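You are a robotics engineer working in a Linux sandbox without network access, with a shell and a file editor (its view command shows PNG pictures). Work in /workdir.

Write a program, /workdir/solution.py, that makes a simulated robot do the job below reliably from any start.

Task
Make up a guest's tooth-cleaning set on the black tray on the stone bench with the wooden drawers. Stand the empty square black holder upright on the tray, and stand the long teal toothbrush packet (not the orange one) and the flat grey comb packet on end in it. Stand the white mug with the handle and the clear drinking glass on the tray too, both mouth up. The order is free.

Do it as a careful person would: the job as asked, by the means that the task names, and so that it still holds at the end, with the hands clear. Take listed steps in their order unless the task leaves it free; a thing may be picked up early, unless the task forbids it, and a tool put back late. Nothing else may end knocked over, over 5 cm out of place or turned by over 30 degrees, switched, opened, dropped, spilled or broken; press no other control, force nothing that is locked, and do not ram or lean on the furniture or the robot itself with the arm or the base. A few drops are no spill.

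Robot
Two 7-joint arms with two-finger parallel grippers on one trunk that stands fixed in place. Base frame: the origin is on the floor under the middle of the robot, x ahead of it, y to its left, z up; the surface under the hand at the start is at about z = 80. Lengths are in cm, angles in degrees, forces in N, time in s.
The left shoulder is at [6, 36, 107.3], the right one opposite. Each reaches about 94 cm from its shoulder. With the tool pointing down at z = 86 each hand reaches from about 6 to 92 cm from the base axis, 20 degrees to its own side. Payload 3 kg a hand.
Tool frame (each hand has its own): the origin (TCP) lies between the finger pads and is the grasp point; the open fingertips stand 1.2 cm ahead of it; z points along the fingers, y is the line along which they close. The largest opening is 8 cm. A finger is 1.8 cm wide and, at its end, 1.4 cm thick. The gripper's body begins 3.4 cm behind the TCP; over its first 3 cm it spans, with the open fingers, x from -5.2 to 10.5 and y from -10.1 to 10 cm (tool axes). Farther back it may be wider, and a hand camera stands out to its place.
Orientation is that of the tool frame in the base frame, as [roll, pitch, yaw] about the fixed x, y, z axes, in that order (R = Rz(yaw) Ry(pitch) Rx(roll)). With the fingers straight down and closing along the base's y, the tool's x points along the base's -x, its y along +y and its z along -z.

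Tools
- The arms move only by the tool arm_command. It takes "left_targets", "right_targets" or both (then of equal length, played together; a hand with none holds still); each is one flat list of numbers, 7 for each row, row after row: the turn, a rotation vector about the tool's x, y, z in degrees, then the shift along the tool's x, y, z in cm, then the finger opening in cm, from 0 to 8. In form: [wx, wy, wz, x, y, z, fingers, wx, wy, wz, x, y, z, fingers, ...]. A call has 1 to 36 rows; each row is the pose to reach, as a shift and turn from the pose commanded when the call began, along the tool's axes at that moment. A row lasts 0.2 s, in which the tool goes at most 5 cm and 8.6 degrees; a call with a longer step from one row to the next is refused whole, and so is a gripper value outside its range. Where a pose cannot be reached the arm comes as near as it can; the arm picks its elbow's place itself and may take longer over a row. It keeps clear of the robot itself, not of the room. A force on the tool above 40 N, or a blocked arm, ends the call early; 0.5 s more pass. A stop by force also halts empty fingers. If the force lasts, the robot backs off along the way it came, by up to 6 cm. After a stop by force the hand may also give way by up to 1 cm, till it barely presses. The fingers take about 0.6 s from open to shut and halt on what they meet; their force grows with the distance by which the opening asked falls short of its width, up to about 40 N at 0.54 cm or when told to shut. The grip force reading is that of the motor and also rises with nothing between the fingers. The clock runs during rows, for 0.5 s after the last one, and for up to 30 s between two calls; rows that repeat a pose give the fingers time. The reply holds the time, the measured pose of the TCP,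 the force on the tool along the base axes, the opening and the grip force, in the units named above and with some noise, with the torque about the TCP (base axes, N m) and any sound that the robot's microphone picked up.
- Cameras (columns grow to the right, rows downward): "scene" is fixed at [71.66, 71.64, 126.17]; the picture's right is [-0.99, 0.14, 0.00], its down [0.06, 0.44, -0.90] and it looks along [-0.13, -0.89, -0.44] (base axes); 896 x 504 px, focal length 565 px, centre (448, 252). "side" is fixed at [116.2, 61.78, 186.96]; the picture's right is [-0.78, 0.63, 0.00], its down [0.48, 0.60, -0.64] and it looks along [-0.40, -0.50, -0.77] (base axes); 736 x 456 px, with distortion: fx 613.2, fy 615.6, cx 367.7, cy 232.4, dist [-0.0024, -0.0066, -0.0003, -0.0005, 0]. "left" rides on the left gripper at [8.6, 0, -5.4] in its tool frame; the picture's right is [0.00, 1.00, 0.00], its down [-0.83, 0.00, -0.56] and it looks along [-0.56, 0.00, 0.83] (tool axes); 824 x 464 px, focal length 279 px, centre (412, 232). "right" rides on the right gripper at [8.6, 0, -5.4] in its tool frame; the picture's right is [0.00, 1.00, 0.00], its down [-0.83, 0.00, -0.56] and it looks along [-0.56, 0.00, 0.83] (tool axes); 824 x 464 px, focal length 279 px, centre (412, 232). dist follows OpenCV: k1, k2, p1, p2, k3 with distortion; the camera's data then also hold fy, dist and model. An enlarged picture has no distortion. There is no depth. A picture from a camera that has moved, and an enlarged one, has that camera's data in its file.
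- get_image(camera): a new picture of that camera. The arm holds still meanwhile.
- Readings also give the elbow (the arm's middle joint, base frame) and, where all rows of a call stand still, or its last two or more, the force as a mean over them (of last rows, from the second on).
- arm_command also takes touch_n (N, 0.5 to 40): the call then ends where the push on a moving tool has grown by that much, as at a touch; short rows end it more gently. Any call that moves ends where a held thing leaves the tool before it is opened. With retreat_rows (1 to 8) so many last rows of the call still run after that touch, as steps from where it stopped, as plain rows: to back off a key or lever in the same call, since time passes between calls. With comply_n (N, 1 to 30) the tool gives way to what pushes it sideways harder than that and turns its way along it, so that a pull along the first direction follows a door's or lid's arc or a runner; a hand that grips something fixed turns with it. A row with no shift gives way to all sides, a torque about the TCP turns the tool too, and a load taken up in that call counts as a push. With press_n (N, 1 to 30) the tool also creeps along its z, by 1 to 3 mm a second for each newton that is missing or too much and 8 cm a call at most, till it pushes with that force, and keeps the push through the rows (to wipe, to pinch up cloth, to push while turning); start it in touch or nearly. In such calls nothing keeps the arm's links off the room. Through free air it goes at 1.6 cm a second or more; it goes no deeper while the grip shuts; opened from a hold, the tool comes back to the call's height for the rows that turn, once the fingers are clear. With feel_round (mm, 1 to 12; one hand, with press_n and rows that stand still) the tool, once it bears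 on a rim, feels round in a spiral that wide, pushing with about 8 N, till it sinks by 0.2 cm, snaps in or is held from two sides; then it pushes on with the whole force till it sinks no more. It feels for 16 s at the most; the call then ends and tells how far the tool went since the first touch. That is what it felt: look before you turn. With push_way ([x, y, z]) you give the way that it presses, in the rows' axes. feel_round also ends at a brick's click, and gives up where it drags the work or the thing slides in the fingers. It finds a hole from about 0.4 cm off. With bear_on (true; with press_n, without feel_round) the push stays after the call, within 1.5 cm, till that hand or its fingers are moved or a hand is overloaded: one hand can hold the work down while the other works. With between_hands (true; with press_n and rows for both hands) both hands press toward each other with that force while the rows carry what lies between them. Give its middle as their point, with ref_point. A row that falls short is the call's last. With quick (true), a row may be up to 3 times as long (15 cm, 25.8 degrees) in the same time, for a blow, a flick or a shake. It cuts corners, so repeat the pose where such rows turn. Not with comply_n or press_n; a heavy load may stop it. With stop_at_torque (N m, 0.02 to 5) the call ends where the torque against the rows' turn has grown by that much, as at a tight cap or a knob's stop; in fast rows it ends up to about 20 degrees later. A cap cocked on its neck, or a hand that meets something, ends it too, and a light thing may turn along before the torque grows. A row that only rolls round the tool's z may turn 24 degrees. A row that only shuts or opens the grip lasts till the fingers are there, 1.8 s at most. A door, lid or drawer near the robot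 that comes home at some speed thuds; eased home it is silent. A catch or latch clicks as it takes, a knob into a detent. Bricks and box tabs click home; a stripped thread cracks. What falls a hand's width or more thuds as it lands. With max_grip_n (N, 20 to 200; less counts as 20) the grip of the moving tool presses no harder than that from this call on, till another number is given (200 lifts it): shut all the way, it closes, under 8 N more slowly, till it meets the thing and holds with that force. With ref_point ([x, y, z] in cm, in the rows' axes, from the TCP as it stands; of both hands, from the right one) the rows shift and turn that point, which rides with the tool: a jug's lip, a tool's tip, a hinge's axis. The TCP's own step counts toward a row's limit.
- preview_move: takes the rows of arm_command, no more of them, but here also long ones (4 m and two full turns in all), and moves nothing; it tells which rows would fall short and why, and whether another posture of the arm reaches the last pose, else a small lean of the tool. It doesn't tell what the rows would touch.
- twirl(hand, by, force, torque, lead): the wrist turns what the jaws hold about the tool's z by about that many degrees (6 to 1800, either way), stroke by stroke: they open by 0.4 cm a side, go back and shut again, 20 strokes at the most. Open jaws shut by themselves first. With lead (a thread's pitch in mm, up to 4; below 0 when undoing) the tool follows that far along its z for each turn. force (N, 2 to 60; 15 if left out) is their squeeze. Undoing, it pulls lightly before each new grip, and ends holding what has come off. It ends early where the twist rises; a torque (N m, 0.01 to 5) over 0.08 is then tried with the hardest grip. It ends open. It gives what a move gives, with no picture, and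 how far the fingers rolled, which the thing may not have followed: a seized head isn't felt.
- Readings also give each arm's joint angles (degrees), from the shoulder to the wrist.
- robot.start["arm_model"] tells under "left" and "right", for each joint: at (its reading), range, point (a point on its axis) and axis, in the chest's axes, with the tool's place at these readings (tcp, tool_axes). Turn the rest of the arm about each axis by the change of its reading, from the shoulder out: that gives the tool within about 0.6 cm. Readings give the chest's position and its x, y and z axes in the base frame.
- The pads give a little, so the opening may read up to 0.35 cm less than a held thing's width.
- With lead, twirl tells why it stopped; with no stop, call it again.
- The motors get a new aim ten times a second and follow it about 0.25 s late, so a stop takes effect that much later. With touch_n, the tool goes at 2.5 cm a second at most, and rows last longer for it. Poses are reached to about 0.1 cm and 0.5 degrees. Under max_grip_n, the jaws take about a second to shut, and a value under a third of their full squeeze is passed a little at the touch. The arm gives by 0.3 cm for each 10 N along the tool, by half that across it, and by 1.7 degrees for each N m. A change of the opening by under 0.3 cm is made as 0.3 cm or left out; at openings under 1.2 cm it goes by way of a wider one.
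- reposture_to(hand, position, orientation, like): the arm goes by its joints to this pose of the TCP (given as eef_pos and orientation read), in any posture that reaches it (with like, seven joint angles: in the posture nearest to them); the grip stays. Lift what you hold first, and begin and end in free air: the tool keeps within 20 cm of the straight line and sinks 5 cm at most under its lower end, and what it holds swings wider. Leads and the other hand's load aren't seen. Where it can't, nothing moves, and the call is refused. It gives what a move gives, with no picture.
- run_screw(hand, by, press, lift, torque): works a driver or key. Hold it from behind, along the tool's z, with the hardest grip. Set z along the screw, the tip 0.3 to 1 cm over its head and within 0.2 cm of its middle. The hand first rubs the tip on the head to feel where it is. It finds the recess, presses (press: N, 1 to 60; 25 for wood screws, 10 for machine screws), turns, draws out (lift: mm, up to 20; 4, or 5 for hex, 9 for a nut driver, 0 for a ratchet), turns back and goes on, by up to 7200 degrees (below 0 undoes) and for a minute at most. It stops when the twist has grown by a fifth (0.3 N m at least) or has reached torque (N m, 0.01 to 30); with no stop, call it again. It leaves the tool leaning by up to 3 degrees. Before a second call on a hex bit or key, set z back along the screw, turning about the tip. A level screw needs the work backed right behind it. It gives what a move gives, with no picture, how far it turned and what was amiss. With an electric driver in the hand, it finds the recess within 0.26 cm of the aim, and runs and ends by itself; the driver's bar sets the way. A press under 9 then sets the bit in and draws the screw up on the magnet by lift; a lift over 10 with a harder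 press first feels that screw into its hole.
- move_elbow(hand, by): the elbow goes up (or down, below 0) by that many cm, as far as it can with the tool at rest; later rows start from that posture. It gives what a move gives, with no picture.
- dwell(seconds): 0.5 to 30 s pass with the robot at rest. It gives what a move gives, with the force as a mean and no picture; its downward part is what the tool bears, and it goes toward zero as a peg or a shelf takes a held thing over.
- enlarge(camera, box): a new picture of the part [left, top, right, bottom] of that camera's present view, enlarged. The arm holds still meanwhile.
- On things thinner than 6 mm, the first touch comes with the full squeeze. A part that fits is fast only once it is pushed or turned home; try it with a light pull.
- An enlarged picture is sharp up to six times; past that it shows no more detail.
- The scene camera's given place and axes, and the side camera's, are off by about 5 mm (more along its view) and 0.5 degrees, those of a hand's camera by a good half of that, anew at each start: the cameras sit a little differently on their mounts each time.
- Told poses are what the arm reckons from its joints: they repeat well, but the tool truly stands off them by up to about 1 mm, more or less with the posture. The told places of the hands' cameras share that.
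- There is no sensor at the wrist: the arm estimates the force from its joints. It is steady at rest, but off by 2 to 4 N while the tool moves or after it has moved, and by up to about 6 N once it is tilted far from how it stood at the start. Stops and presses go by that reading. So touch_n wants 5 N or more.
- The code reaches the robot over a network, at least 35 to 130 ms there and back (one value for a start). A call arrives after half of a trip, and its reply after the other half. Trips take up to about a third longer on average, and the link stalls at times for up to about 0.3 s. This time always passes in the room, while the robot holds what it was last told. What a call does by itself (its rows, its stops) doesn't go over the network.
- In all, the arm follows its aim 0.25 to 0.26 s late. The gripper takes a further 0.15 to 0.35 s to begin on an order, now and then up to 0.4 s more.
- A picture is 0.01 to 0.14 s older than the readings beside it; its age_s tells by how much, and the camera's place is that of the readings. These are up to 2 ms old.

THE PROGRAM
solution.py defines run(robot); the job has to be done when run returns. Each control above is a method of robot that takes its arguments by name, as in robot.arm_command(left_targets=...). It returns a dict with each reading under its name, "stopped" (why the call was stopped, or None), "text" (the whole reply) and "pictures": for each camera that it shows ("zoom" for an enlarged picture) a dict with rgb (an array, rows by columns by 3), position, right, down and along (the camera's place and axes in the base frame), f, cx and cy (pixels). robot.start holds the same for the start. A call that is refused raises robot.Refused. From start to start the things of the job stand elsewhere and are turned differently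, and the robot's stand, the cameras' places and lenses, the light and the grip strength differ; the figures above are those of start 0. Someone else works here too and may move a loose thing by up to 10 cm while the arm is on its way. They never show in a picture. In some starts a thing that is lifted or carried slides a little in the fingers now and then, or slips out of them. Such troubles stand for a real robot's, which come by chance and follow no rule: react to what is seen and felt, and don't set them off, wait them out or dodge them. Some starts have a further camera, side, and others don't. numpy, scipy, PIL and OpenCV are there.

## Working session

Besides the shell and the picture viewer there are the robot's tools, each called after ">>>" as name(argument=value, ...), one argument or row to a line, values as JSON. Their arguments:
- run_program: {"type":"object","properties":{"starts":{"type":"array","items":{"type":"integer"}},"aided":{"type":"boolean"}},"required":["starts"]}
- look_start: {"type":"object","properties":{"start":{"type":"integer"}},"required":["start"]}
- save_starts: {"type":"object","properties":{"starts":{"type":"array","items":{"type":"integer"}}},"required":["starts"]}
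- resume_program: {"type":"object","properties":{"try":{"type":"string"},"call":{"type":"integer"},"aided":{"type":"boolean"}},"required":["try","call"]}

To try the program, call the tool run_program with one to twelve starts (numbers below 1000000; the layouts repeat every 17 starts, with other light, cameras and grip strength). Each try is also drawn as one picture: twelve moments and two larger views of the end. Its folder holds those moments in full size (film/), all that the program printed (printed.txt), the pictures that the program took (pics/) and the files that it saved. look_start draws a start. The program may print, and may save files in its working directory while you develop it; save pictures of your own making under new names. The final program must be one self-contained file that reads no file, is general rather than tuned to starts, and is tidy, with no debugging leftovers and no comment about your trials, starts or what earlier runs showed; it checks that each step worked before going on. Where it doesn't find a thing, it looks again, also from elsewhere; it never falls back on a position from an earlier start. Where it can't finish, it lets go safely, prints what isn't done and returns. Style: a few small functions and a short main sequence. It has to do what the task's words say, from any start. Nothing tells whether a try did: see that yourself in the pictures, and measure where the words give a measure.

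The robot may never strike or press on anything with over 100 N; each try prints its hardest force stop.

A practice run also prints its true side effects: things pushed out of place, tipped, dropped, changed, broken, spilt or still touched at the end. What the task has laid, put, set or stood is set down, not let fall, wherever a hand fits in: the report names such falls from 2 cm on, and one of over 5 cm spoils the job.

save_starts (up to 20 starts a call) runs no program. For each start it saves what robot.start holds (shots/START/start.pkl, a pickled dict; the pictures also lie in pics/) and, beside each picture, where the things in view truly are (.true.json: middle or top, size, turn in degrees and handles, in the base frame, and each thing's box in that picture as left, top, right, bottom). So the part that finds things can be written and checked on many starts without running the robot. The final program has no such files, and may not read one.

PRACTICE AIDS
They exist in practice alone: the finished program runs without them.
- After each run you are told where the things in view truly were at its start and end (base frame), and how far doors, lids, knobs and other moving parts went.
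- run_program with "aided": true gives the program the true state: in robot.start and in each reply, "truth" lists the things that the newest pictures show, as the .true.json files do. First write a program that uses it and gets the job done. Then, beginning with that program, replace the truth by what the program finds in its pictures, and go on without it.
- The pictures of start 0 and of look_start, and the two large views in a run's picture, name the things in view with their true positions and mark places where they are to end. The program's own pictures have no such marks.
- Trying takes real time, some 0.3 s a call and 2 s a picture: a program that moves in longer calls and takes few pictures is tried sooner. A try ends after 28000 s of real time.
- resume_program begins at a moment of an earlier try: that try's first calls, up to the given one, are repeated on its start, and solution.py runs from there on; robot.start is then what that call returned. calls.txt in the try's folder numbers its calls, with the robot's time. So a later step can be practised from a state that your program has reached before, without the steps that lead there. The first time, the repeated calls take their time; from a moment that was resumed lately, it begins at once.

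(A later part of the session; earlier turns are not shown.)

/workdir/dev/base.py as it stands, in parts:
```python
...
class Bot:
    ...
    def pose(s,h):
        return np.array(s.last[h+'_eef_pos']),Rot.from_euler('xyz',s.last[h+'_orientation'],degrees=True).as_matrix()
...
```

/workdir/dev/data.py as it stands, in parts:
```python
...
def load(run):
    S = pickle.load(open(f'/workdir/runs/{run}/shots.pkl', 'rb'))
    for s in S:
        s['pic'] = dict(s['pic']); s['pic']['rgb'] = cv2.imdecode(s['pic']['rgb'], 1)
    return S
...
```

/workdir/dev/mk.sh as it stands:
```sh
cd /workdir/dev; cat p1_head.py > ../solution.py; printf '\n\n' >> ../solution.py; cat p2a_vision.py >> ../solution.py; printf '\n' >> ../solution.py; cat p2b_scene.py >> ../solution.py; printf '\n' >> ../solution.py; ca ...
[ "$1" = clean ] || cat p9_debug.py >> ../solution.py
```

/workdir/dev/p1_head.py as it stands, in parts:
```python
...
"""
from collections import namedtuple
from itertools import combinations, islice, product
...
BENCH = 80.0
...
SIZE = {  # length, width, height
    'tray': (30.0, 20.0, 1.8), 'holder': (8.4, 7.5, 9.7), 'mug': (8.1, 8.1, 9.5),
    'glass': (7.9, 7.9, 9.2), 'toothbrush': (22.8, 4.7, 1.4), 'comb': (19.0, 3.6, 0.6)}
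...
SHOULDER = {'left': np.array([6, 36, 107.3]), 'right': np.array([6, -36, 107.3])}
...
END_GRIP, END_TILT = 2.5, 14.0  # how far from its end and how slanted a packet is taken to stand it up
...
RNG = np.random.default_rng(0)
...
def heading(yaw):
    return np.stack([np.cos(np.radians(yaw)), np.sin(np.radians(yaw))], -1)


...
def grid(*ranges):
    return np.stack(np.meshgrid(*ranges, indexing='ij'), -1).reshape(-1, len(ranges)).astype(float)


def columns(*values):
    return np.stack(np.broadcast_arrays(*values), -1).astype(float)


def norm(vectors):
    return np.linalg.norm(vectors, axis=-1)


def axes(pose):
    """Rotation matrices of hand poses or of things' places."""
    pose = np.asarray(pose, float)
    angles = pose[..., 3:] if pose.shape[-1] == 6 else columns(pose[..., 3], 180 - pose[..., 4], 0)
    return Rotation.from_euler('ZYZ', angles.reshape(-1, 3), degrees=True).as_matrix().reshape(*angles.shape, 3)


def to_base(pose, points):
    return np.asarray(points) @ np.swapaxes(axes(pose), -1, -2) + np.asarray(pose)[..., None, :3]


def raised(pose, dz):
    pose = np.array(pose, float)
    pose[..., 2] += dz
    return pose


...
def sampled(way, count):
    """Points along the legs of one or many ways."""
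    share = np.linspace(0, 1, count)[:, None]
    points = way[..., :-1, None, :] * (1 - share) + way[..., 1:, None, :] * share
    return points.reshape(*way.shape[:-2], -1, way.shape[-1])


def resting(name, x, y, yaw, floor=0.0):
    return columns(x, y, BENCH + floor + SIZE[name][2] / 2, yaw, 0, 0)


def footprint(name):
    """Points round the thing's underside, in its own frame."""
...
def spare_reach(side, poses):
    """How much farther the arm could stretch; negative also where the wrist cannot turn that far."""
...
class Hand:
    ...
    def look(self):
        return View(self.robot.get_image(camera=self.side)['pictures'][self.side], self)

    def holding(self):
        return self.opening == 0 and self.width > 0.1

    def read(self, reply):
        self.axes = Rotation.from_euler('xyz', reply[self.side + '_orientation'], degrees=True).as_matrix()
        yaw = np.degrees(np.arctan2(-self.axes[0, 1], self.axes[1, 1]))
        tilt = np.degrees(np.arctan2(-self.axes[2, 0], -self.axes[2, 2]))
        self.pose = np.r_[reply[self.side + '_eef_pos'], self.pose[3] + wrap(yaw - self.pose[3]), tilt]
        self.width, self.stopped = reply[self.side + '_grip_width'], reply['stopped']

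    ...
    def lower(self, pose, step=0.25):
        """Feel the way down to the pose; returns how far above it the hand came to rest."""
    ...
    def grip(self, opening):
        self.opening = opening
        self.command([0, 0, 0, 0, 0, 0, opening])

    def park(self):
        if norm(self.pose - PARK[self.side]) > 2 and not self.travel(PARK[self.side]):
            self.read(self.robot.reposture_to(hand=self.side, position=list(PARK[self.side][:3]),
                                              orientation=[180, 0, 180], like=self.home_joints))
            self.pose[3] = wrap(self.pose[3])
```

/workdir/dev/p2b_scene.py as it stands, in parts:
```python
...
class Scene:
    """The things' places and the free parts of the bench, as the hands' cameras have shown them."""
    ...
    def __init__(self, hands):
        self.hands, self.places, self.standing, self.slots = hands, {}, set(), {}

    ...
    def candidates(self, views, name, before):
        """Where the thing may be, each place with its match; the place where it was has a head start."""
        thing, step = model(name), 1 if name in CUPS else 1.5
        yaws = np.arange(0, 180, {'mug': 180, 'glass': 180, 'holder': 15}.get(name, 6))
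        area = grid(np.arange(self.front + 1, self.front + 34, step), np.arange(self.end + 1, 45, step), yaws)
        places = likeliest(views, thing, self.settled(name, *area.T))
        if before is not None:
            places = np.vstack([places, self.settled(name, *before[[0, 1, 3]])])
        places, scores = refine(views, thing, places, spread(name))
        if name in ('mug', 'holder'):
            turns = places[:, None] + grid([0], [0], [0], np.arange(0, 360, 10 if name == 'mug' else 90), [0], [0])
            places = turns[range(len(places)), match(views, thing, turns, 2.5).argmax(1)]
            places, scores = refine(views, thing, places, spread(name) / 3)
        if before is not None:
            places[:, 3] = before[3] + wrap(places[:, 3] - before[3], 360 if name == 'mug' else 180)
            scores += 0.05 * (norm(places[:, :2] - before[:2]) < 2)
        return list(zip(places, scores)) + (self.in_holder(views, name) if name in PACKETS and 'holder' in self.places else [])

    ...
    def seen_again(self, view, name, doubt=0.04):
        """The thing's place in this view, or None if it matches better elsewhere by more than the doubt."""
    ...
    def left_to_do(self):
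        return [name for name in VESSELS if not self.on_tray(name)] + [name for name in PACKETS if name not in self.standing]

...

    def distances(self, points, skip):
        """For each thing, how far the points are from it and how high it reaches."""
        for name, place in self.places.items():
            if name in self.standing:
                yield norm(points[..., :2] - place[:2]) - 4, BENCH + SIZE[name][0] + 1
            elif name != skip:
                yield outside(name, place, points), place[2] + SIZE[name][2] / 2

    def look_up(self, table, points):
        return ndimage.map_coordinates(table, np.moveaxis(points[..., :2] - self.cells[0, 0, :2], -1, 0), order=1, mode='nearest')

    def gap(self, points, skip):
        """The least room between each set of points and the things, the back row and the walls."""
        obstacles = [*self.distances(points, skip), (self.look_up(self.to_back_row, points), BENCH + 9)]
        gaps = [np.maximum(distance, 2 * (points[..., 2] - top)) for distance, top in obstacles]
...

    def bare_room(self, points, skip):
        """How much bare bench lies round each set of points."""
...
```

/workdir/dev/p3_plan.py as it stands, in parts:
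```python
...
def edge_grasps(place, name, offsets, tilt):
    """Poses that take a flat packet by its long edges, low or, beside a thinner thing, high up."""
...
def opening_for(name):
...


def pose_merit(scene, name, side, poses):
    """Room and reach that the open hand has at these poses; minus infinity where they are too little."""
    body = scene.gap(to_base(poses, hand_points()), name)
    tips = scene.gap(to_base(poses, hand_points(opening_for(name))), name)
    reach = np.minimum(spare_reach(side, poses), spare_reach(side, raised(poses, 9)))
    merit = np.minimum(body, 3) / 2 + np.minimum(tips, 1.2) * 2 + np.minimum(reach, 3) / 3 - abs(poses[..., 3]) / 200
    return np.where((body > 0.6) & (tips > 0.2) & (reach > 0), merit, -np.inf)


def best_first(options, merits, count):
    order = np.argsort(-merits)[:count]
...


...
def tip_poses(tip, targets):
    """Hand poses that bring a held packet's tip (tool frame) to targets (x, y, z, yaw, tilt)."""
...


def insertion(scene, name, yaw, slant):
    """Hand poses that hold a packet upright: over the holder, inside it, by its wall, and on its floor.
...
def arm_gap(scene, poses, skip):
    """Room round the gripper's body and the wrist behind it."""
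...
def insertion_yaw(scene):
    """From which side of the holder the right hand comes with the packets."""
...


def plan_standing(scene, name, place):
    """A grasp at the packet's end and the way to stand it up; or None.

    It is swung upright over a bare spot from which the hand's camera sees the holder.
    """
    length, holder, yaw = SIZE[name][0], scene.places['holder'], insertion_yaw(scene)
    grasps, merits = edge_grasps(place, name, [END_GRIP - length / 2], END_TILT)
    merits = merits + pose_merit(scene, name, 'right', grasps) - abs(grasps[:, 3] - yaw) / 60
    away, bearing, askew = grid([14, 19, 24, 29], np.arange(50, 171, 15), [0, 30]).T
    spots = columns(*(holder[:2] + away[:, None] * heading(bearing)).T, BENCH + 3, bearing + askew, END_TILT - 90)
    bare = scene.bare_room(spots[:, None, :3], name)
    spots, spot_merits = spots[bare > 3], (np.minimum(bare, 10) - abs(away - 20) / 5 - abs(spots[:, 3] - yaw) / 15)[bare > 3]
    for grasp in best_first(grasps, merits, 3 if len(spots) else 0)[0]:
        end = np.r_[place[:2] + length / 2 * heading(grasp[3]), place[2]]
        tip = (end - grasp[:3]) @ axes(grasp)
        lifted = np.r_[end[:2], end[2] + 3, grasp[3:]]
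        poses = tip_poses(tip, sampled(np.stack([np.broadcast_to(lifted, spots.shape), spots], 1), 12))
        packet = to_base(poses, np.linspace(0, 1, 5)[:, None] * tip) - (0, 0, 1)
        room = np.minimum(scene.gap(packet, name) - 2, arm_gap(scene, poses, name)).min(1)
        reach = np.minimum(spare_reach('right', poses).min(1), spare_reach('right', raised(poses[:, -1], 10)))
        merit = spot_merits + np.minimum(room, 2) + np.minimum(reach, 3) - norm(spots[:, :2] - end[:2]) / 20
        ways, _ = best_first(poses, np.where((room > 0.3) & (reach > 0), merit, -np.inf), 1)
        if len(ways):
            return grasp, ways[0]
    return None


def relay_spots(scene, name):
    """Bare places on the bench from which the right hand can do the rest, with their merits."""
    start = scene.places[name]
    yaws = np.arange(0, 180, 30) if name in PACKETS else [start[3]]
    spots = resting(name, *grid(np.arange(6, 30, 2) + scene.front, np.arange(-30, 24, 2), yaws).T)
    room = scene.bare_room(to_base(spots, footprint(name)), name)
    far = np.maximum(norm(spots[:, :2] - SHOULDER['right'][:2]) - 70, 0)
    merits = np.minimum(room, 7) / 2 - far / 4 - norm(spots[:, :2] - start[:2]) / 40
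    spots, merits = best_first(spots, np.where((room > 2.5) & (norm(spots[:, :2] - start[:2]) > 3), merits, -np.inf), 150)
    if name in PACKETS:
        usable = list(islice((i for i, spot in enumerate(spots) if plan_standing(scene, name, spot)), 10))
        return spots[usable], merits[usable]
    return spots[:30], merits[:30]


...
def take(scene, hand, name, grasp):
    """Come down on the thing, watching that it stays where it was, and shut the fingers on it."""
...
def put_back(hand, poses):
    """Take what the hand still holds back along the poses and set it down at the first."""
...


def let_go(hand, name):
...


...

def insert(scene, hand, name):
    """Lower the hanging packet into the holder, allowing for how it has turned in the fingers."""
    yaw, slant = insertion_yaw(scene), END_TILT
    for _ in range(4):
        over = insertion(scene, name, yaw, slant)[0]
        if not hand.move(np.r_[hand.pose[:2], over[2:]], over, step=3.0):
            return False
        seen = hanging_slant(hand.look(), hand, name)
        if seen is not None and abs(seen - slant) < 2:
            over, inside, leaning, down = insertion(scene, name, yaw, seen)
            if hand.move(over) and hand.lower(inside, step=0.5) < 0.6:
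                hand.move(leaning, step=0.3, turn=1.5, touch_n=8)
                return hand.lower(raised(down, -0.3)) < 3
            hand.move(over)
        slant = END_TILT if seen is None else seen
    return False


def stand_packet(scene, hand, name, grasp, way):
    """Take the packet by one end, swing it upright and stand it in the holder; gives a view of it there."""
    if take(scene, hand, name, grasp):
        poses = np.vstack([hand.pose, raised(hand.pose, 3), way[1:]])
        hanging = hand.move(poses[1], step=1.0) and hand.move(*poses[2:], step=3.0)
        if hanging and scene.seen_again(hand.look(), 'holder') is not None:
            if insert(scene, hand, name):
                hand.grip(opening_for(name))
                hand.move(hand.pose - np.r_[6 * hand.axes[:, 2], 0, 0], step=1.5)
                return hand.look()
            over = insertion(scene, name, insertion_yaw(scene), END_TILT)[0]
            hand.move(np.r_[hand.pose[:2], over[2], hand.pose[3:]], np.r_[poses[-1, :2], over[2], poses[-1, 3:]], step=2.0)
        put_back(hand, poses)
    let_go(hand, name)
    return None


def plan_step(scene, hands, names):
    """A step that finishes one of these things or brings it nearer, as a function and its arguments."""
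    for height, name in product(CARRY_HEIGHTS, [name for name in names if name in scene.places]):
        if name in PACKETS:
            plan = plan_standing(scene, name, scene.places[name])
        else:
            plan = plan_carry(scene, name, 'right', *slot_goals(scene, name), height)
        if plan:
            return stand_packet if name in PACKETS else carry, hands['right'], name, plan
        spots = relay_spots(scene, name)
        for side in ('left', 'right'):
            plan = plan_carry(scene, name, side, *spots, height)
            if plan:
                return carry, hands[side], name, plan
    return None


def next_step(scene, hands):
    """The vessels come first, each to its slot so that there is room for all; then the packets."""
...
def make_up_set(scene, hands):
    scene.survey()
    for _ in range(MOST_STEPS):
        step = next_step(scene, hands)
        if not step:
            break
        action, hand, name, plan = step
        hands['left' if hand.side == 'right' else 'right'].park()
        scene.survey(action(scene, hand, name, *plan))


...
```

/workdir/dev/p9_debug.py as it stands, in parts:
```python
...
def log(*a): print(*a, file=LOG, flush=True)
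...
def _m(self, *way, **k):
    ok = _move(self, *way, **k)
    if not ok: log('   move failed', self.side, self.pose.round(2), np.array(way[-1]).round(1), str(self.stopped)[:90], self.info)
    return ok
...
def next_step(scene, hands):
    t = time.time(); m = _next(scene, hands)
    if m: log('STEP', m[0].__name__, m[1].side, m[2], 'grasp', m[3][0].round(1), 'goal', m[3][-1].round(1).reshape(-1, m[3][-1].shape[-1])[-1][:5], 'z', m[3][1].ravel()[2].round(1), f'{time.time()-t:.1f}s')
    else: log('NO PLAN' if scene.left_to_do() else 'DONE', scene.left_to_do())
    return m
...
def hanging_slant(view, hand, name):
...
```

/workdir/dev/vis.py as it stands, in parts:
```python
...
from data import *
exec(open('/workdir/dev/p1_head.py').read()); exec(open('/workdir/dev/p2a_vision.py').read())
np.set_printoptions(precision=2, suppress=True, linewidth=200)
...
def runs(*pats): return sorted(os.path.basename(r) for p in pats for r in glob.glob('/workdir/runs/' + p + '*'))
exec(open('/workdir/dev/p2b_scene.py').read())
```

```bash
cd /workdir/dev
python3 - <<'E'
s=open('/workdir/dev/p3_plan.py').read()
a=s.index("def plan_standing("); b=s.index("def relay_spots(")
s=s[:a]+'''def plan_standing(scene, name, place):
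    """A grasp at the packet's end, the way to swing it upright and the way on to the holder; or None.

    It is swung upright over a bare spot from which the hand's camera sees the holder.
    """
    length, holder, yaw = SIZE[name][0], scene.places['holder'], insertion_yaw(scene)
    grasps, merits = edge_grasps(place, name, [END_GRIP - length / 2], END_TILT)
    merits = merits + pose_merit(scene, name, 'right', grasps) - abs(grasps[:, 3] - yaw) / 60
    away, bearing, askew = grid([14, 19, 24, 29], np.arange(50, 171, 15), [0, 30]).T
    spots = columns(*(holder[:2] + away[:, None] * heading(bearing)).T, BENCH + 3, bearing + askew, END_TILT - 90)
    bare = scene.bare_room(spots[:, None, :3], name)
    spot_merits = np.minimum(bare, 10) - abs(away - 20) / 5 - abs(spots[:, 3] - yaw) / 15 + scene.variety(name, len(spots))
    spots, spot_merits = spots[bare > 3], spot_merits[bare > 3]
    entry = insertion(scene, name, yaw, END_TILT)[0] + np.r_[3 * heading(yaw), 0, 0, 0]
    for grasp in best_first(grasps, merits, 3 if len(spots) else 0)[0]:
        end = np.r_[place[:2] + length / 2 * heading(grasp[3]), place[2]]
        tip = (end - grasp[:3]) @ axes(grasp)
        swings = tip_poses(tip, lines(np.r_[raised(end, 3), grasp[3:]], spots, 12))
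        approaches = lines(raised(swings[:, -1], entry[2] - swings[0, -1, 2]), entry, 6)
        packet = to_base(swings, np.linspace(0, 1, 5)[:, None] * tip) - (0, 0, 1)
        room = np.minimum(scene.gap(packet, name) - 2, arm_gap(scene, swings, name)).min(1)
        reach = spare_reach('right', np.hstack([swings, approaches])).min(1)
        merit = spot_merits + np.minimum(room, 2) + np.minimum(reach, 3) - norm(spots[:, :2] - end[:2]) / 20
        for i in best_first(np.arange(len(spots)), np.where((room > 0.3) & (reach > -0.5), merit, -np.inf), 1)[0]:
            return grasp, swings[i], approaches[i]
    return None


'''+s[b:]
s=s.replace("""    return np.where((body > 0.6) & (tips > 0.2) & (reach > 0), merit, -np.inf)""","""    return np.where((body > 0.6) & (tips > 0.2) & (reach > 0), merit + scene.variety(name, merit.shape), -np.inf)""")
a=s.index("def insert(scene"); b=s.index("def plan_step(")
s=s[:a]+'''def insert(scene, hand, name):
    """Lower the hanging packet into the holder, allowing for how it has turned in the fingers."""
    yaw, slant = insertion_yaw(scene), END_TILT
    for _ in range(4):
        if not hand.holding() or not hand.move(insertion(scene, name, yaw, slant)[0], step=2.0):
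            return False
        seen = hanging_slant(hand.look(), hand, name)
        if seen is not None and abs(seen - slant) < 2:
            over, inside, leaning, down = insertion(scene, name, yaw, seen)
            if hand.move(over) and hand.lower(inside, step=0.5) < 0.6:
                hand.move(leaning, step=0.3, turn=1.5, touch_n=8)
                if hand.lower(raised(down, -0.3)) < 3:
                    return True
            hand.move(raised(hand.pose, over[2] - hand.pose[2]), step=1.5)
        slant = END_TILT if seen is None else seen
    return False


def stand_packet(scene, hand, name, grasp, swing, approach):
    """Take the packet by one end, swing it upright and stand it in the holder; gives a view of it there."""
    if take(scene, hand, name, grasp):
        poses = np.vstack([hand.pose, raised(hand.pose, 3), swing[1:], approach])
        if (hand.move(poses[1], step=1.0) and hand.move(*swing[1:], step=3.0)
                and scene.seen_again(hand.look(), 'holder') is not None
                and hand.move(*approach, step=3.0) and insert(scene, hand, name)):
            hand.grip(opening_for(name))
            hand.move(hand.pose - np.r_[6 * hand.axes[:, 2], 0, 0], step=1.5)
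            return hand.look()
        put_back(hand, poses)
    let_go(hand, name)
    return None


'''+s[b:]
s=s.replace("""        hands['left' if hand.side == 'right' else 'right'].park()
""","""        scene.attempts[name] += 1
        hands['left' if hand.side == 'right' else 'right'].park()
""")
open('/workdir/dev/p3_plan.py','w').write(s)
s=open('/workdir/dev/p1_head.py').read()
s=s.replace("def resting(",'''def lines(starts, ends, count):
    return sampled(np.stack(np.broadcast_arrays(starts, ends), -2), count)


def resting(''').replace("from collections import namedtuple","from collections import Counter, namedtuple")
open('/workdir/dev/p1_head.py','w').write(s)
s=open('/workdir/dev/p2b_scene.py').read()
s=s.replace("self.hands, self.places, self.standing, self.slots = hands, {}, set(), {}","self.hands, self.places, self.standing, self.slots, self.attempts = hands, {}, set(), {}, Counter()")
s=s.replace("scores += 0.05 * (norm","scores += 0.07 * (norm")
s=s.replace("    def distances(",'''    def variety(self, name, shape):
        """Chance terms for merits, so that a thing which has taken several attempts is tried another way."""
        return RNG.normal(size=shape) * 0.5 * max(0, self.attempts[name] - 1)

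    def distances(''')
open('/workdir/dev/p2b_scene.py','w').write(s)
s=open('/workdir/dev/p9_debug.py').read()
s=s.replace("'goal', m[3][-1].round(1).reshape(-1, m[3][-1].shape[-1])[-1][:5]","'goal', (m[3][2] if m[0] is carry else m[3][1][-1]).round(1)[:5]")
s=s.replace("    if not ok: log(","    if not ok and 'as much as was asked' not in str(self.stopped): log(")
open('/workdir/dev/p9_debug.py','w').write(s)
E
cat > harness.py <<'E'
"""Offline planner test: ideal execution on true layouts and random ones."""
import sys, json, time, glob, pickle
exec(''.join(open(f'/workdir/dev/{p}.py').read() + '\n' for p in ('p1_head', 'p2a_vision', 'p2b_scene', 'p3_plan')))
NAMES = {'amenity holder': 'holder', 'amenity tray': 'tray', 'toothbrush packet': 'toothbrush', 'comb packet': 'comb', 'tooth mug': 'mug', 'tumbler': 'glass'}
class H:
    def __init__(s, side): s.side = side
def layout(k):
    sc = Scene({})
    for f in glob.glob(f'/workdir/shots/{k}/pics/*.true.json'):
        d = json.load(open(f))
        for t in d if isinstance(d, list) else d.get('things', []):
            n = NAMES.get(t['name'])
            if n and 'centre' in t and not (n == 'toothbrush' and t['centre'][0] > 92):
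                c, yaw = np.array(t['centre']), t['yaw']
                if n == 'mug': c[:2] -= 1.9 * heading(yaw)
                sc.places[n] = np.r_[c, yaw + 90 * (n in ('tray', 'toothbrush', 'comb')), 0, 0]
    sc.front = 58 if sc.places['toothbrush'][0] > 71 else 53
    sc.end = 5 * round((sc.places['toothbrush'][1] - 24) / 5) + 24 - 85
    x, y = sc.cells[..., 0], sc.cells[..., 1]
    back = (x >= sc.front + 31) & ((y > sc.end + 38) | (x >= sc.front + 42))
    sc.to_back_row = ndimage.distance_transform_edt(~back) - 0.5
    sc.to_other = ndimage.distance_transform_edt(~(back | (x <= sc.front) | (y <= sc.end))) - 0.5
    return sc
def shuffle(sc, rng, amount):
    for name in rng.permutation(list(sc.places))[:amount]:
        old = sc.places[name]
        for _ in range(200):
            p = old.copy(); p[:2] += rng.uniform(3, 10) * heading(rng.uniform(0, 360)); p[3] += rng.uniform(-180, 180) * (amount > 1)
            pts = to_base(p, footprint(name))
            room = np.min([d for d, top in sc.distances(pts, name)] + [sc.look_up(sc.to_back_row, pts)])
            edge = pts[:, 0].min() - sc.front if name != 'tray' else p[0] - sc.front - 10
            if room > 1.2 and edge > 0 and p[1] > sc.end + 9: sc.places[name] = p; break
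def play(sc):
    hands = {s: H(s) for s in SHOULDER}; seq = []
    for _ in range(14):
        if not sc.left_to_do(): return True, seq
        move = next_step(sc, hands)
        if not move: return False, seq + ['NO ' + ','.join(sc.left_to_do())]
        step, hand, name, plan = move; sc.attempts[name] += 1
        if step is carry: sc.places[name] = plan[2]; seq.append(f'{name[:2]}{hand.side[0].upper()}' + ('^' if plan[1][0, 2] - SIZE[name][2] / 2 > 86 else ''))
        else:
            yaw = insertion_yaw(sc)
            sc.places[name] = np.r_[sc.places['holder'][:2] + 3 * heading(yaw) * (1 if sc.standing else -1), 92, 0, -90, 0]; sc.standing.add(name); seq.append(f'{name[:2]}!{plan[1][-1][3]:.0f}>{yaw:.0f}')
    return False, seq
if __name__ == '__main__':
    amount, count = int(sys.argv[1]), int(sys.argv[2])
    bad = 0; t = time.time()
    for i in range(count):
        sc = layout(i % 17); shuffle(sc, np.random.default_rng(i), amount)
        ok, seq = play(sc)
        bad += not ok
        if not ok or amount == 0: print(i, ok, ' '.join(seq), {n[:2]: p[[0, 1, 3]].round().astype(int).tolist() for n, p in sc.places.items()} if not ok else '', flush=True)
    print('bad', bad, 'of', count, f'{(time.time() - t) / count:.1f}s each')
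E
export OMP_NUM_THREADS=1; (python3 harness.py 1 85 > /tmp/a.txt 2>&1 &); python3 harness.py 0 17; sleep 200; cat /tmp/a.txt
```

```text
0 True muR glR hoR toL to!140>140 co!155>140 
1 True muR glR hoR toL to!125>120 co!125>120 
2 True muR glR hoR to!110>100 co!110>100 
3 True muR glR hoR toL to!110>120 co!125>120 
4 True muR glR hoR toL to!110>110 co!110>110 
5 True muR glR hoR to!110>120 co!110>120 
6 True muR glR hoR to!140>130 co!140>130 
7 True muR glR hoR toL to!140>160 co!155>160 
8 True muR glR hoR to!140>160 co!125>160 
9 True muR glR hoR toL to!125>120 co!140>120 
10 True muR glR hoR to!110>100 co!110>100 
11 True muR glR hoR to!95>80 co!95>80 
12 True glR muR hoR to!110>90 co!110>90 
13 True muR glR hoR to!110>130 co!110>130 
14 True glR muR hoR toL to!110>110 co!125>110 
15 True muR glR hoR toL to!110>120 co!125>120 
16 True muR glR hoR to!125>130 co!125>130 
bad 0 of 17 1.9s each
bad 0 of 85 2.0s each
```

```bash
cd /workdir/dev; sh mk.sh; cat > brief.sh <<'E'
#!/bin/sh
for d in /workdir/runs/$1*; do echo "== $(basename $d) steps $(grep -c STEP $d/log.txt) $(tail -1 $d/log.txt | cut -c1-60) $(grep survey $d/log.txt | tail -1 | grep -o 'tilt [0-9]*' | tr '\n' ' ')"; grep -E 'take False|NO PLAN|move failed|MOVED|MISSING|BAD|slant|lower ([1-9]|0\.[7-9])' $d/log.txt | grep -v -E 'slant [0-9]+ 1[2-5]\.' | head -${3:-8} | cut -c1-${2:-190}; done
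E
```

```text
(no output)
```

>>> run_program(
  starts=[43,44,45,46,47,48,49,50,51,52,53,54],
  aided=true,
)

```text
start 43: the program ran to its end; ended at 336 s after 160 calls; force stops 0; side effects: none; picture: runs/014_start43/film.png
truly, at the start (base frame, cm): amenity holder middle [74.2, 10.0, 84.8], turned -1.0 degrees; amenity tray top [66.4, -30.1, 80.3], turned 153.0 degrees; toothbrush packet middle [68.0, 29.0, 80.7], turned -90.0 degrees; spare amenity holder top [74.2, 10.0, 80.4], turned -1.0 degrees; comb packet middle [65.0, 21.0, 80.3], turned -90.0 degrees; tooth mug middle [73.4, -4.7, 84.7], turned -9.0 degrees; tumbler middle [63.4, 6.2, 84.6], turned 7.0 degrees; amenity tray middle [66.4, -30.1, 80.9], turned 153.0 degrees; green-banded cup's bag middle [90.0, -1.0, 84.8]; green-banded cup middle [90.0, -1.0, 84.2], turned 100.0 degrees; shower cap packet middle [88.0, 35.5, 80.5]; toothbrush packet middle [94.0, 22.0, 80.7], turned -88.0 degrees; spare soap pump middle [103.5, 14.1, 98.4], slid to -0.0 (shut 0.0, open 1.3); pump collar middle [104.0, 14.0, 88.5], turned -85.0 degrees; cup drawer middle [73.6, 8.0, 66.5], slid to 0.0 (shut 0.0, open 38.0); hand wash bottle middle [104.0, 14.0, 87.5], turned -85.0 degrees
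truly, at the end (base frame, cm): amenity holder middle [67.0, -21.5, 85.2], turned -150.0 degrees; amenity tray top [66.4, -30.1, 80.3], turned 153.0 degrees; toothbrush packet middle [68.5, -24.0, 92.2], turned -150.0 degrees; spare amenity holder top [67.0, -21.5, 80.8], turned -150.0 degrees; comb packet middle [65.4, -18.8, 90.3], turned 30.0 degrees; tooth mug middle [60.8, -36.2, 85.1], turned -21.0 degrees; tumbler middle [69.4, -31.2, 85.0], turned 6.0 degrees; amenity tray middle [66.4, -30.1, 80.9], turned 153.0 degrees
truly, parts that move: spare soap pump slides from 0 (shut) to 13 (open) mm: -0 at the start, -0 to -0 on the way, -0 at the end; cup drawer slides from 0 (shut) to 380 (open) mm: 0 at the start, 0 to 0 on the way, 0 at the end; comb drawer slides from 0 (shut) to 380 (open) mm: 0 at the start, 0 to 0 on the way, 0 at the end; dental kit drawer slides from 0 (shut) to 380 (open) mm: 0 at the start, 0 to 0 on the way, 0 at the end; tissue drawer slides from 0 (shut) to 380 (open) mm: 0 at the start, 0 to 0 on the way, 0 at the end
The set is made up.

start 44: the program ran to its end; ended at 279 s after 136 calls; force stops 0; side effects: none; picture: runs/014_start44/film.png
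truly, at the start (base frame, cm): amenity holder middle [70.8, -1.2, 84.8], turned 179.0 degrees; amenity tray top [69.6, -43.9, 80.3], turned 113.0 degrees; toothbrush packet middle [68.0, 24.0, 80.7], turned -90.0 degrees; comb packet middle [60.0, 12.1, 80.3], turned -47.0 degrees; tooth mug middle [76.0, -20.9, 84.7], turned 23.0 degrees; tumbler middle [58.3, -17.8, 84.6], turned 148.0 degrees; shower cap packet middle [88.0, 30.5, 80.5]; toothbrush packet middle [94.0, 17.0, 80.7], turned -88.0 degrees; green-banded cup's bag middle [90.0, -5.9, 84.8]; green-banded cup middle [90.0, -6.0, 84.2], turned 100.0 degrees; cup drawer middle [73.6, 3.0, 66.5], slid to 0.0 (shut 0.0, open 38.0); spare soap pump middle [103.5, 9.1, 98.4], slid to -0.0 (shut 0.0, open 1.3); amenity tray middle [69.6, -43.9, 80.9], turned 113.0 degrees; pump collar middle [104.0, 9.0, 88.5], turned -85.0 degrees; hand wash bottle middle [104.0, 9.0, 87.5], turned -85.0 degrees; sponge middle [102.0, 31.5, 81.6]
truly, at the end (base frame, cm): amenity holder middle [60.8, -44.1, 85.2], turned -170.0 degrees; amenity tray top [69.6, -43.9, 80.3], turned 113.0 degrees; toothbrush packet middle [61.0, -47.1, 92.1], turned 10.0 degrees; spare amenity holder top [60.8, -44.1, 80.8], turned -170.0 degrees; comb packet middle [60.1, -41.6, 90.3], turned 10.0 degrees; tooth mug middle [77.1, -38.3, 85.1], turned -49.0 degrees; tumbler middle [71.1, -47.5, 85.0], turned 147.0 degrees; amenity tray middle [69.6, -43.9, 80.9], turned 113.0 degrees
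truly, parts that move: cup drawer slides from 0 (shut) to 380 (open) mm: 0 at the start, 0 to 0 on the way, 0 at the end; spare soap pump slides from 0 (shut) to 13 (open) mm: -0 at the start, -0 to -0 on the way, -0 at the end; comb drawer slides from 0 (shut) to 380 (open) mm: 0 at the start, 0 to 0 on the way, 0 at the end; dental kit drawer slides from 0 (shut) to 380 (open) mm: 0 at the start, 0 to 0 on the way, 0 at the end; tissue drawer slides from 0 (shut) to 380 (open) mm: 0 at the start, 0 to 0 on the way, 0 at the end
The set is made up.

start 45: the program ran to its end; ended at 298 s after 144 calls; force stops 0; side effects: none; picture: runs/014_start45/film.png
truly, at the start (base frame, cm): amenity holder middle [76.0, 8.0, 84.8], turned 180.0 degrees; amenity tray top [65.3, -48.7, 80.3], turned -109.0 degrees; toothbrush packet middle [68.6, 24.9, 80.7], turned -88.0 degrees; spare amenity holder top [76.0, 8.0, 80.4], turned 180.0 degrees; comb packet middle [65.0, 16.0, 80.3], turned -90.0 degrees; tooth mug middle [71.4, -8.4, 84.7], turned -100.0 degrees; tumbler middle [57.9, 1.6, 84.6], turned 12.0 degrees; amenity tray middle [65.3, -48.7, 80.9], turned -109.0 degrees; blue-banded cup's bag middle [89.0, -18.1, 84.8]; blue-banded cup middle [89.0, -18.0, 84.2], turned 30.0 degrees; comb drawer middle [73.6, -39.2, 66.5], slid to 0.0 (shut 0.0, open 38.0)
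truly, at the end (base frame, cm): amenity holder middle [58.4, -42.8, 85.2], turned 170.0 degrees; amenity tray top [65.3, -48.7, 80.3], turned -109.0 degrees; toothbrush packet middle [58.2, -45.6, 92.2], turned -8.0 degrees; spare amenity holder top [58.4, -42.8, 80.8], turned 170.0 degrees; comb packet middle [59.0, -39.7, 90.3], turned -10.0 degrees; tooth mug middle [74.1, -49.5, 85.1], turned -101.0 degrees; tumbler middle [64.2, -51.5, 85.0], turned 15.0 degrees; amenity tray middle [65.3, -48.7, 80.9], turned -109.0 degrees
truly, parts that move: comb drawer slides from 0 (shut) to 380 (open) mm: 0 at the start, 0 to 0 on the way, 0 at the end; cup drawer slides from 0 (shut) to 380 (open) mm: 0 at the start, 0 to 0 on the way, 0 at the end; spare soap pump slides from 0 (shut) to 13 (open) mm: -0 at the start, -0 to -0 on the way, -0 at the end; dental kit drawer slides from 0 (shut) to 380 (open) mm: 0 at the start, 0 to 0 on the way, 0 at the end; tissue drawer slides from 0 (shut) to 380 (open) mm: 0 at the start, 0 to 0 on the way, 0 at the end
The set is made up.

start 46: the program ran to its end; ended at 303 s after 149 calls; force stops 0; side effects: none; picture: runs/014_start46/film.png
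truly, at the start (base frame, cm): amenity holder middle [76.0, 13.0, 84.8], turned 180.0 degrees; amenity tray top [66.3, -33.4, 80.3], turned -103.0 degrees; toothbrush packet middle [64.5, 26.7, 80.7], turned -91.0 degrees; spare amenity holder top [76.0, 13.0, 80.4], turned 180.0 degrees; comb packet middle [65.0, 21.0, 80.3], turned -90.0 degrees; tooth mug middle [74.2, 1.0, 84.7], turned 180.0 degrees; tumbler middle [70.9, -11.8, 84.6], turned -1.0 degrees; amenity tray middle [66.3, -33.4, 80.9], turned -103.0 degrees; shower cap packet middle [88.0, 35.5, 80.5]
truly, at the end (base frame, cm): amenity holder middle [59.0, -28.3, 85.2], turned -170.0 degrees; amenity tray top [66.3, -33.4, 80.3], turned -103.0 degrees; toothbrush packet middle [59.4, -31.2, 92.2], turned 10.0 degrees; spare amenity holder top [59.0, -28.3, 80.8], turned -170.0 degrees; comb packet middle [58.3, -25.2, 90.3], turned 10.0 degrees; tooth mug middle [63.9, -36.8, 85.1], turned 172.0 degrees; tumbler middle [75.2, -32.2, 85.0], turned -4.0 degrees; amenity tray middle [66.3, -33.4, 80.9], turned -103.0 degrees
truly, parts that move: comb drawer slides from 0 (shut) to 380 (open) mm: 0 at the start, 0 to 0 on the way, 0 at the end; spare soap pump slides from 0 (shut) to 13 (open) mm: -0 at the start, -0 to -0 on the way, -0 at the end; cup drawer slides from 0 (shut) to 380 (open) mm: 0 at the start, 0 to 0 on the way, 0 at the end; dental kit drawer slides from 0 (shut) to 380 (open) mm: 0 at the start, 0 to 0 on the way, 0 at the end; tissue drawer slides from 0 (shut) to 380 (open) mm: 0 at the start, 0 to 0 on the way, 0 at the end
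Not done: comb

start 47: the program ran to its end; ended at 284 s after 138 calls; force stops 0; side effects: none; picture: runs/014_start47/film.png
truly, at the start (base frame, cm): amenity holder middle [76.0, 3.0, 84.8], turned -180.0 degrees; amenity tray top [69.4, -48.3, 80.3], turned 64.0 degrees; toothbrush packet middle [68.0, 19.0, 80.7], turned -90.0 degrees; spare amenity holder top [76.0, 3.0, 80.4], turned -180.0 degrees; comb packet middle [65.0, 11.0, 80.3], turned -90.0 degrees; tooth mug middle [74.2, -9.0, 84.7], turned 180.0 degrees; tumbler middle [59.3, -3.0, 84.6], turned -62.0 degrees; amenity tray middle [69.4, -48.3, 80.9], turned 64.0 degrees; shower cap packet middle [88.0, 25.5, 80.5]; comb drawer middle [73.6, -44.1, 66.5], slid to 0.0 (shut 0.0, open 38.0); toothbrush packet middle [94.0, 12.0, 80.7], turned -88.0 degrees
truly, at the end (base frame, cm): amenity holder middle [63.7, -41.8, 85.2], turned -140.0 degrees; amenity tray top [69.4, -48.3, 80.3], turned 64.0 degrees; toothbrush packet middle [65.4, -44.1, 92.2], turned 40.0 degrees; spare amenity holder top [63.7, -41.8, 80.8], turned -140.0 degrees; comb packet middle [61.6, -39.5, 90.3], turned 40.0 degrees; tooth mug middle [77.0, -48.4, 85.1], turned 161.0 degrees; tumbler middle [67.9, -52.0, 85.0], turned -65.0 degrees; amenity tray middle [69.4, -48.3, 80.9], turned 64.0 degrees
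truly, parts that move: comb drawer slides from 0 (shut) to 380 (open) mm: 0 at the start, 0 to 0 on the way, 0 at the end; cup drawer slides from 0 (shut) to 380 (open) mm: 0 at the start, 0 to 0 on the way, 0 at the end; spare soap pump slides from 0 (shut) to 13 (open) mm: -0 at the start, -0 to -0 on the way, -0 at the end; dental kit drawer slides from 0 (shut) to 380 (open) mm: 0 at the start, 0 to 0 on the way, 0 at the end; tissue drawer slides from 0 (shut) to 380 (open) mm: 0 at the start, 0 to 0 on the way, 0 at the end
The set is made up.

start 48: the program ran to its end; ended at 322 s after 162 calls; force stops 0; side effects: none; picture: runs/014_start48/film.png
truly, at the start (base frame, cm): amenity holder middle [76.0, 13.0, 84.8], turned 180.0 degrees; amenity tray top [65.2, -27.2, 80.3], turned -162.0 degrees; toothbrush packet middle [68.0, 29.0, 80.7], turned -90.0 degrees; comb packet middle [65.0, 21.0, 80.3], turned -90.0 degrees; tooth mug middle [72.9, -0.2, 84.7], turned -77.0 degrees; tumbler middle [59.1, -2.8, 84.6], turned 84.0 degrees; amenity tray middle [65.2, -27.2, 80.9], turned -162.0 degrees; shower cap packet middle [88.0, 35.5, 80.5]; blue-banded cup's bag middle [89.0, -13.1, 84.8]; blue-banded cup middle [89.0, -13.0, 84.2], turned 30.0 degrees; toothbrush packet middle [94.0, 22.0, 80.7], turned -88.0 degrees; green-banded cup's bag middle [90.0, -1.0, 84.8]; green-banded cup middle [90.0, -1.0, 84.2], turned 100.0 degrees; spare soap pump middle [103.5, 14.1, 98.4], slid to -0.0 (shut 0.0, open 1.3); cup drawer middle [73.6, 8.0, 66.5], slid to 0.0 (shut 0.0, open 38.0); pump collar middle [104.0, 14.0, 88.5], turned -85.0 degrees
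truly, at the end (base frame, cm): amenity holder middle [59.7, -20.5, 85.2], turned -160.0 degrees; amenity tray top [65.2, -27.2, 80.3], turned -162.0 degrees; toothbrush packet middle [60.4, -23.3, 92.2], turned 19.0 degrees; spare amenity holder top [59.7, -20.5, 80.8], turned -160.0 degrees; comb packet middle [58.7, -17.5, 90.3], turned 20.0 degrees; tooth mug middle [69.0, -27.5, 85.1], turned -70.0 degrees; tumbler middle [64.5, -36.0, 85.0], turned 82.0 degrees; amenity tray middle [65.2, -27.2, 80.9], turned -162.0 degrees
truly, parts that move: spare soap pump slides from 0 (shut) to 13 (open) mm: -0 at the start, -0 to -0 on the way, -0 at the end; cup drawer slides from 0 (shut) to 380 (open) mm: 0 at the start, 0 to 0 on the way, 0 at the end; comb drawer slides from 0 (shut) to 380 (open) mm: 0 at the start, 0 to 0 on the way, 0 at the end; dental kit drawer slides from 0 (shut) to 380 (open) mm: 0 at the start, 0 to 0 on the way, 0 at the end; tissue drawer slides from 0 (shut) to 380 (open) mm: 0 at the start, 0 to 0 on the way, 0 at the end
The set is made up.

start 49: the program ran to its end; ended at 326 s after 163 calls; force stops 0; side effects: none; picture: runs/014_start49/film.png
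truly, at the start (base frame, cm): amenity holder middle [81.0, 13.0, 84.8], turned -180.0 degrees; amenity tray top [76.7, -34.2, 80.3], turned 112.0 degrees; toothbrush packet middle [73.0, 29.0, 80.7], turned -90.0 degrees; spare amenity holder top [81.0, 13.0, 80.4], turned -180.0 degrees; comb packet middle [66.5, 21.1, 80.3], turned -85.0 degrees; tooth mug middle [79.2, 1.0, 84.7], turned 180.0 degrees; tumbler middle [64.3, 3.5, 84.6], turned -42.0 degrees; amenity tray middle [76.7, -34.2, 80.9], turned 112.0 degrees
truly, at the end (base frame, cm): amenity holder middle [67.7, -34.0, 85.2], turned -150.0 degrees; amenity tray top [76.7, -34.2, 80.3], turned 111.0 degrees; toothbrush packet middle [69.0, -36.7, 92.1], turned -150.0 degrees; spare amenity holder top [67.7, -34.0, 80.8], turned -150.0 degrees; comb packet middle [66.2, -31.5, 90.3], turned 30.0 degrees; tooth mug middle [81.1, -28.0, 85.1], turned -177.0 degrees; tumbler middle [77.8, -37.8, 85.0], turned -41.0 degrees; amenity tray middle [76.7, -34.2, 80.9], turned 111.0 degrees
truly, parts that move: spare soap pump slides from 0 (shut) to 13 (open) mm: -0 at the start, -0 to -0 on the way, -0 at the end; comb drawer slides from 0 (shut) to 380 (open) mm: 0 at the start, 0 to 0 on the way, 0 at the end; cup drawer slides from 0 (shut) to 380 (open) mm: 0 at the start, 0 to 0 on the way, 0 at the end; dental kit drawer slides from 0 (shut) to 380 (open) mm: 0 at the start, 0 to 0 on the way, 0 at the end; tissue drawer slides from 0 (shut) to 380 (open) mm: 0 at the start, 0 to 0 on the way, 0 at the end
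The set is made up.

start 50: the program ran to its end; ended at 281 s after 138 calls; force stops 0; side effects: none; picture: runs/014_start50/film.png
truly, at the start (base frame, cm): amenity holder middle [76.0, 3.0, 84.8], turned -180.0 degrees; amenity tray top [71.8, -47.7, 80.3], turned -117.0 degrees; toothbrush packet middle [68.0, 19.0, 80.7], turned -90.0 degrees; spare amenity holder top [76.0, 3.0, 80.4], turned -180.0 degrees; comb packet middle [65.0, 11.0, 80.3], turned -90.0 degrees; tooth mug middle [74.2, -9.0, 84.7], turned 180.0 degrees; tumbler middle [61.3, 0.8, 84.6], turned 104.0 degrees; amenity tray middle [71.8, -47.7, 80.9], turned -117.0 degrees
truly, at the end (base frame, cm): amenity holder middle [65.7, -40.8, 85.2], turned -140.0 degrees; amenity tray top [71.8, -47.7, 80.3], turned -117.0 degrees; toothbrush packet middle [67.6, -43.1, 92.2], turned 40.0 degrees; spare amenity holder top [65.7, -40.8, 80.8], turned -140.0 degrees; comb packet middle [64.0, -38.9, 90.3], turned 41.0 degrees; tooth mug middle [79.0, -47.6, 85.1], turned 153.0 degrees; tumbler middle [69.9, -51.1, 85.0], turned 105.0 degrees; amenity tray middle [71.8, -47.7, 80.9], turned -117.0 degrees
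truly, parts that move: comb drawer slides from 0 (shut) to 380 (open) mm: 0 at the start, 0 to 0 on the way, 0 at the end; cup drawer slides from 0 (shut) to 380 (open) mm: 0 at the start, 0 to 0 on the way, 0 at the end; spare soap pump slides from 0 (shut) to 13 (open) mm: -0 at the start, -0 to -0 on the way, -0 at the end; dental kit drawer slides from 0 (shut) to 380 (open) mm: 0 at the start, 0 to 0 on the way, 0 at the end; tissue drawer slides from 0 (shut) to 380 (open) mm: 0 at the start, 0 to 0 on the way, 0 at the end
The set is made up.

start 51: the program ran to its end; ended at 329 s after 168 calls; force stops 0; side effects: none; picture: runs/014_start51/film.png
truly, at the start (base frame, cm): amenity holder middle [81.0, 8.0, 84.8], turned 180.0 degrees; amenity tray top [76.3, -47.1, 80.3], turned -41.0 degrees; toothbrush packet middle [73.0, 24.0, 80.7], turned -90.0 degrees; spare amenity holder top [81.0, 8.0, 80.4], turned 180.0 degrees; comb packet middle [70.0, 16.0, 80.3], turned -90.0 degrees; tooth mug middle [80.4, -12.5, 84.7], turned 15.0 degrees; tumbler middle [62.8, -2.3, 84.6], turned 54.0 degrees; amenity tray middle [76.3, -47.1, 80.9], turned -41.0 degrees; shower cap packet middle [93.0, 30.5, 80.5]; green-banded cup's bag middle [95.0, -6.0, 84.8]; green-banded cup middle [95.0, -6.0, 84.2], turned 100.0 degrees; cup drawer middle [78.6, 3.0, 66.5], slid to 0.0 (shut 0.0, open 38.0); toothbrush packet middle [99.0, 17.0, 80.7], turned -88.0 degrees
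truly, at the end (base frame, cm): amenity holder middle [79.5, -38.9, 85.2], turned 140.0 degrees; amenity tray top [76.3, -47.1, 80.3], turned -41.0 degrees; toothbrush packet middle [82.0, -40.5, 92.2], turned -130.0 degrees; spare amenity holder top [79.5, -38.9, 80.8], turned 140.0 degrees; comb packet middle [76.9, -36.4, 90.3], turned 50.0 degrees; tooth mug middle [69.2, -50.5, 85.1], turned 12.0 degrees; tumbler middle [79.2, -48.8, 85.0], turned 52.0 degrees; amenity tray middle [76.3, -47.1, 80.9], turned -41.0 degrees
truly, parts that move: cup drawer slides from 0 (shut) to 380 (open) mm: 0 at the start, 0 to 0 on the way, 0 at the end; spare soap pump slides from 0 (shut) to 13 (open) mm: -0 at the start, -0 to -0 on the way, -0 at the end; comb drawer slides from 0 (shut) to 380 (open) mm: 0 at the start, 0 to 0 on the way, 0 at the end; dental kit drawer slides from 0 (shut) to 380 (open) mm: 0 at the start, 0 to 0 on the way, 0 at the end; tissue drawer slides from 0 (shut) to 380 (open) mm: 0 at the start, 0 to 0 on the way, 0 at the end
The set is made up.

start 52: the program ran to its end; ended at 336 s after 160 calls; force stops 0; side effects: none; picture: runs/014_start52/film.png
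truly, at the start (base frame, cm): amenity holder middle [76.0, 13.0, 84.8], turned -180.0 degrees; amenity tray top [74.3, -38.3, 80.3], turned -68.0 degrees; toothbrush packet middle [68.0, 29.0, 80.7], turned -90.0 degrees; spare amenity holder top [76.0, 13.0, 80.4], turned -180.0 degrees; comb packet middle [65.0, 21.0, 80.3], turned -90.0 degrees; tooth mug middle [71.6, -9.6, 84.7], turned 4.0 degrees; tumbler middle [61.2, 7.0, 84.6], turned -151.0 degrees; amenity tray middle [74.3, -38.3, 80.9], turned -68.0 degrees
truly, at the end (base frame, cm): amenity holder middle [65.8, -38.3, 85.2], turned -150.0 degrees; amenity tray top [74.3, -38.3, 80.3], turned -68.0 degrees; toothbrush packet middle [66.8, -41.0, 92.2], turned -151.0 degrees; spare amenity holder top [65.8, -38.3, 80.8], turned -150.0 degrees; comb packet middle [64.2, -35.6, 90.3], turned 30.0 degrees; tooth mug middle [82.0, -33.2, 85.1], turned -39.0 degrees; tumbler middle [75.7, -42.0, 85.0], turned -150.0 degrees; amenity tray middle [74.3, -38.3, 80.9], turned -68.0 degrees
truly, parts that move: comb drawer slides from 0 (shut) to 380 (open) mm: 0 at the start, 0 to 0 on the way, 0 at the end; spare soap pump slides from 0 (shut) to 13 (open) mm: -0 at the start, -0 to -0 on the way, -0 at the end; cup drawer slides from 0 (shut) to 380 (open) mm: 0 at the start, 0 to 0 on the way, 0 at the end; dental kit drawer slides from 0 (shut) to 380 (open) mm: 0 at the start, 0 to 0 on the way, 0 at the end; tissue drawer slides from 0 (shut) to 380 (open) mm: 0 at the start, 0 to 0 on the way, 0 at the end
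The set is made up.

start 53: the program ran to its end; ended at 406 s after 205 calls; force stops 0; side effects: none; picture: runs/014_start53/film.png
truly, at the start (base frame, cm): amenity holder middle [76.0, 3.0, 84.8], turned -180.0 degrees; amenity tray top [64.7, -28.7, 80.3], turned 84.0 degrees; toothbrush packet middle [68.0, 19.0, 80.7], turned -90.0 degrees; spare amenity holder top [76.0, 3.0, 80.4], turned -180.0 degrees; comb packet middle [65.0, 13.5, 80.3], turned 90.0 degrees; tooth mug middle [74.2, -9.0, 84.7], turned 180.0 degrees; tumbler middle [61.6, 0.4, 84.6], turned 72.0 degrees; amenity tray middle [64.7, -28.7, 80.9], turned 84.0 degrees; blue-banded cup's bag middle [89.0, -23.0, 84.8]; blue-banded cup middle [89.0, -23.0, 84.2], turned 30.0 degrees; green-banded cup middle [90.0, -11.0, 84.2], turned 100.0 degrees; green-banded cup's bag middle [90.0, -10.9, 84.8]; shower cap packet middle [88.0, 25.5, 80.5]
truly, at the end (base frame, cm): amenity holder middle [57.0, -24.3, 85.2], turned -160.0 degrees; amenity tray top [64.7, -28.7, 80.3], turned 84.0 degrees; toothbrush packet middle [57.8, -27.1, 92.2], turned 20.0 degrees; spare amenity holder top [57.0, -24.3, 80.8], turned -160.0 degrees; comb packet middle [55.9, -21.3, 90.3], turned -161.0 degrees; tooth mug middle [71.6, -26.0, 85.1], turned -178.0 degrees; tumbler middle [63.7, -32.4, 85.0], turned 70.0 degrees; amenity tray middle [64.7, -28.7, 80.9], turned 84.0 degrees
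truly, parts that move: spare soap pump slides from 0 (shut) to 13 (open) mm: -0 at the start, -0 to -0 on the way, -0 at the end; cup drawer slides from 0 (shut) to 380 (open) mm: 0 at the start, 0 to 0 on the way, 0 at the end; comb drawer slides from 0 (shut) to 380 (open) mm: 0 at the start, 0 to 0 on the way, 0 at the end; dental kit drawer slides from 0 (shut) to 380 (open) mm: 0 at the start, 0 to 0 on the way, 0 at the end; tissue drawer slides from 0 (shut) to 380 (open) mm: 0 at the start, 0 to 0 on the way, 0 at the end
The set is made up.

start 54: the program ran to its end; ended at 325 s after 162 calls; force stops 0; side effects: none; picture: runs/014_start54/film.png
truly, at the start (base frame, cm): amenity holder middle [76.0, 13.0, 84.8], turned 180.0 degrees; amenity tray top [72.2, -33.5, 80.3], turned 109.0 degrees; toothbrush packet middle [68.0, 29.0, 80.7], turned -90.0 degrees; spare amenity holder top [76.0, 13.0, 80.4], turned 180.0 degrees; comb packet middle [65.0, 21.0, 80.3], turned -90.0 degrees; tooth mug middle [72.4, -4.1, 84.7], turned -50.0 degrees; tumbler middle [57.9, -0.5, 84.6], turned -2.0 degrees; amenity tray middle [72.2, -33.5, 80.9], turned 109.0 degrees; shower cap packet middle [88.0, 35.5, 80.5]; toothbrush packet middle [94.0, 22.0, 80.7], turned -88.0 degrees; cup drawer middle [73.6, 8.0, 66.5], slid to 0.0 (shut 0.0, open 38.0); blue-banded cup's bag middle [89.0, -13.1, 84.8]
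truly, at the end (base frame, cm): amenity holder middle [63.5, -33.0, 85.2], turned -151.0 degrees; amenity tray top [72.2, -33.5, 80.3], turned 109.0 degrees; toothbrush packet middle [64.6, -35.7, 92.2], turned 29.0 degrees; spare amenity holder top [63.5, -33.0, 80.8], turned -151.0 degrees; comb packet middle [62.1, -30.5, 90.3], turned 29.0 degrees; tooth mug middle [80.2, -28.9, 85.1], turned -48.0 degrees; tumbler middle [73.1, -37.3, 85.0], turned -3.0 degrees; amenity tray middle [72.2, -33.5, 80.9], turned 109.0 degrees
truly, parts that move: cup drawer slides from 0 (shut) to 380 (open) mm: 0 at the start, 0 to 0 on the way, 0 at the end; comb drawer slides from 0 (shut) to 380 (open) mm: 0 at the start, 0 to 0 on the way, 0 at the end; spare soap pump slides from 0 (shut) to 13 (open) mm: -0 at the start, -0 to -0 on the way, -0 at the end; dental kit drawer slides from 0 (shut) to 380 (open) mm: 0 at the start, 0 to 0 on the way, 0 at the end; tissue drawer slides from 0 (shut) to 380 (open) mm: 0 at the start, 0 to 0 on the way, 0 at the end
The set is made up.
```

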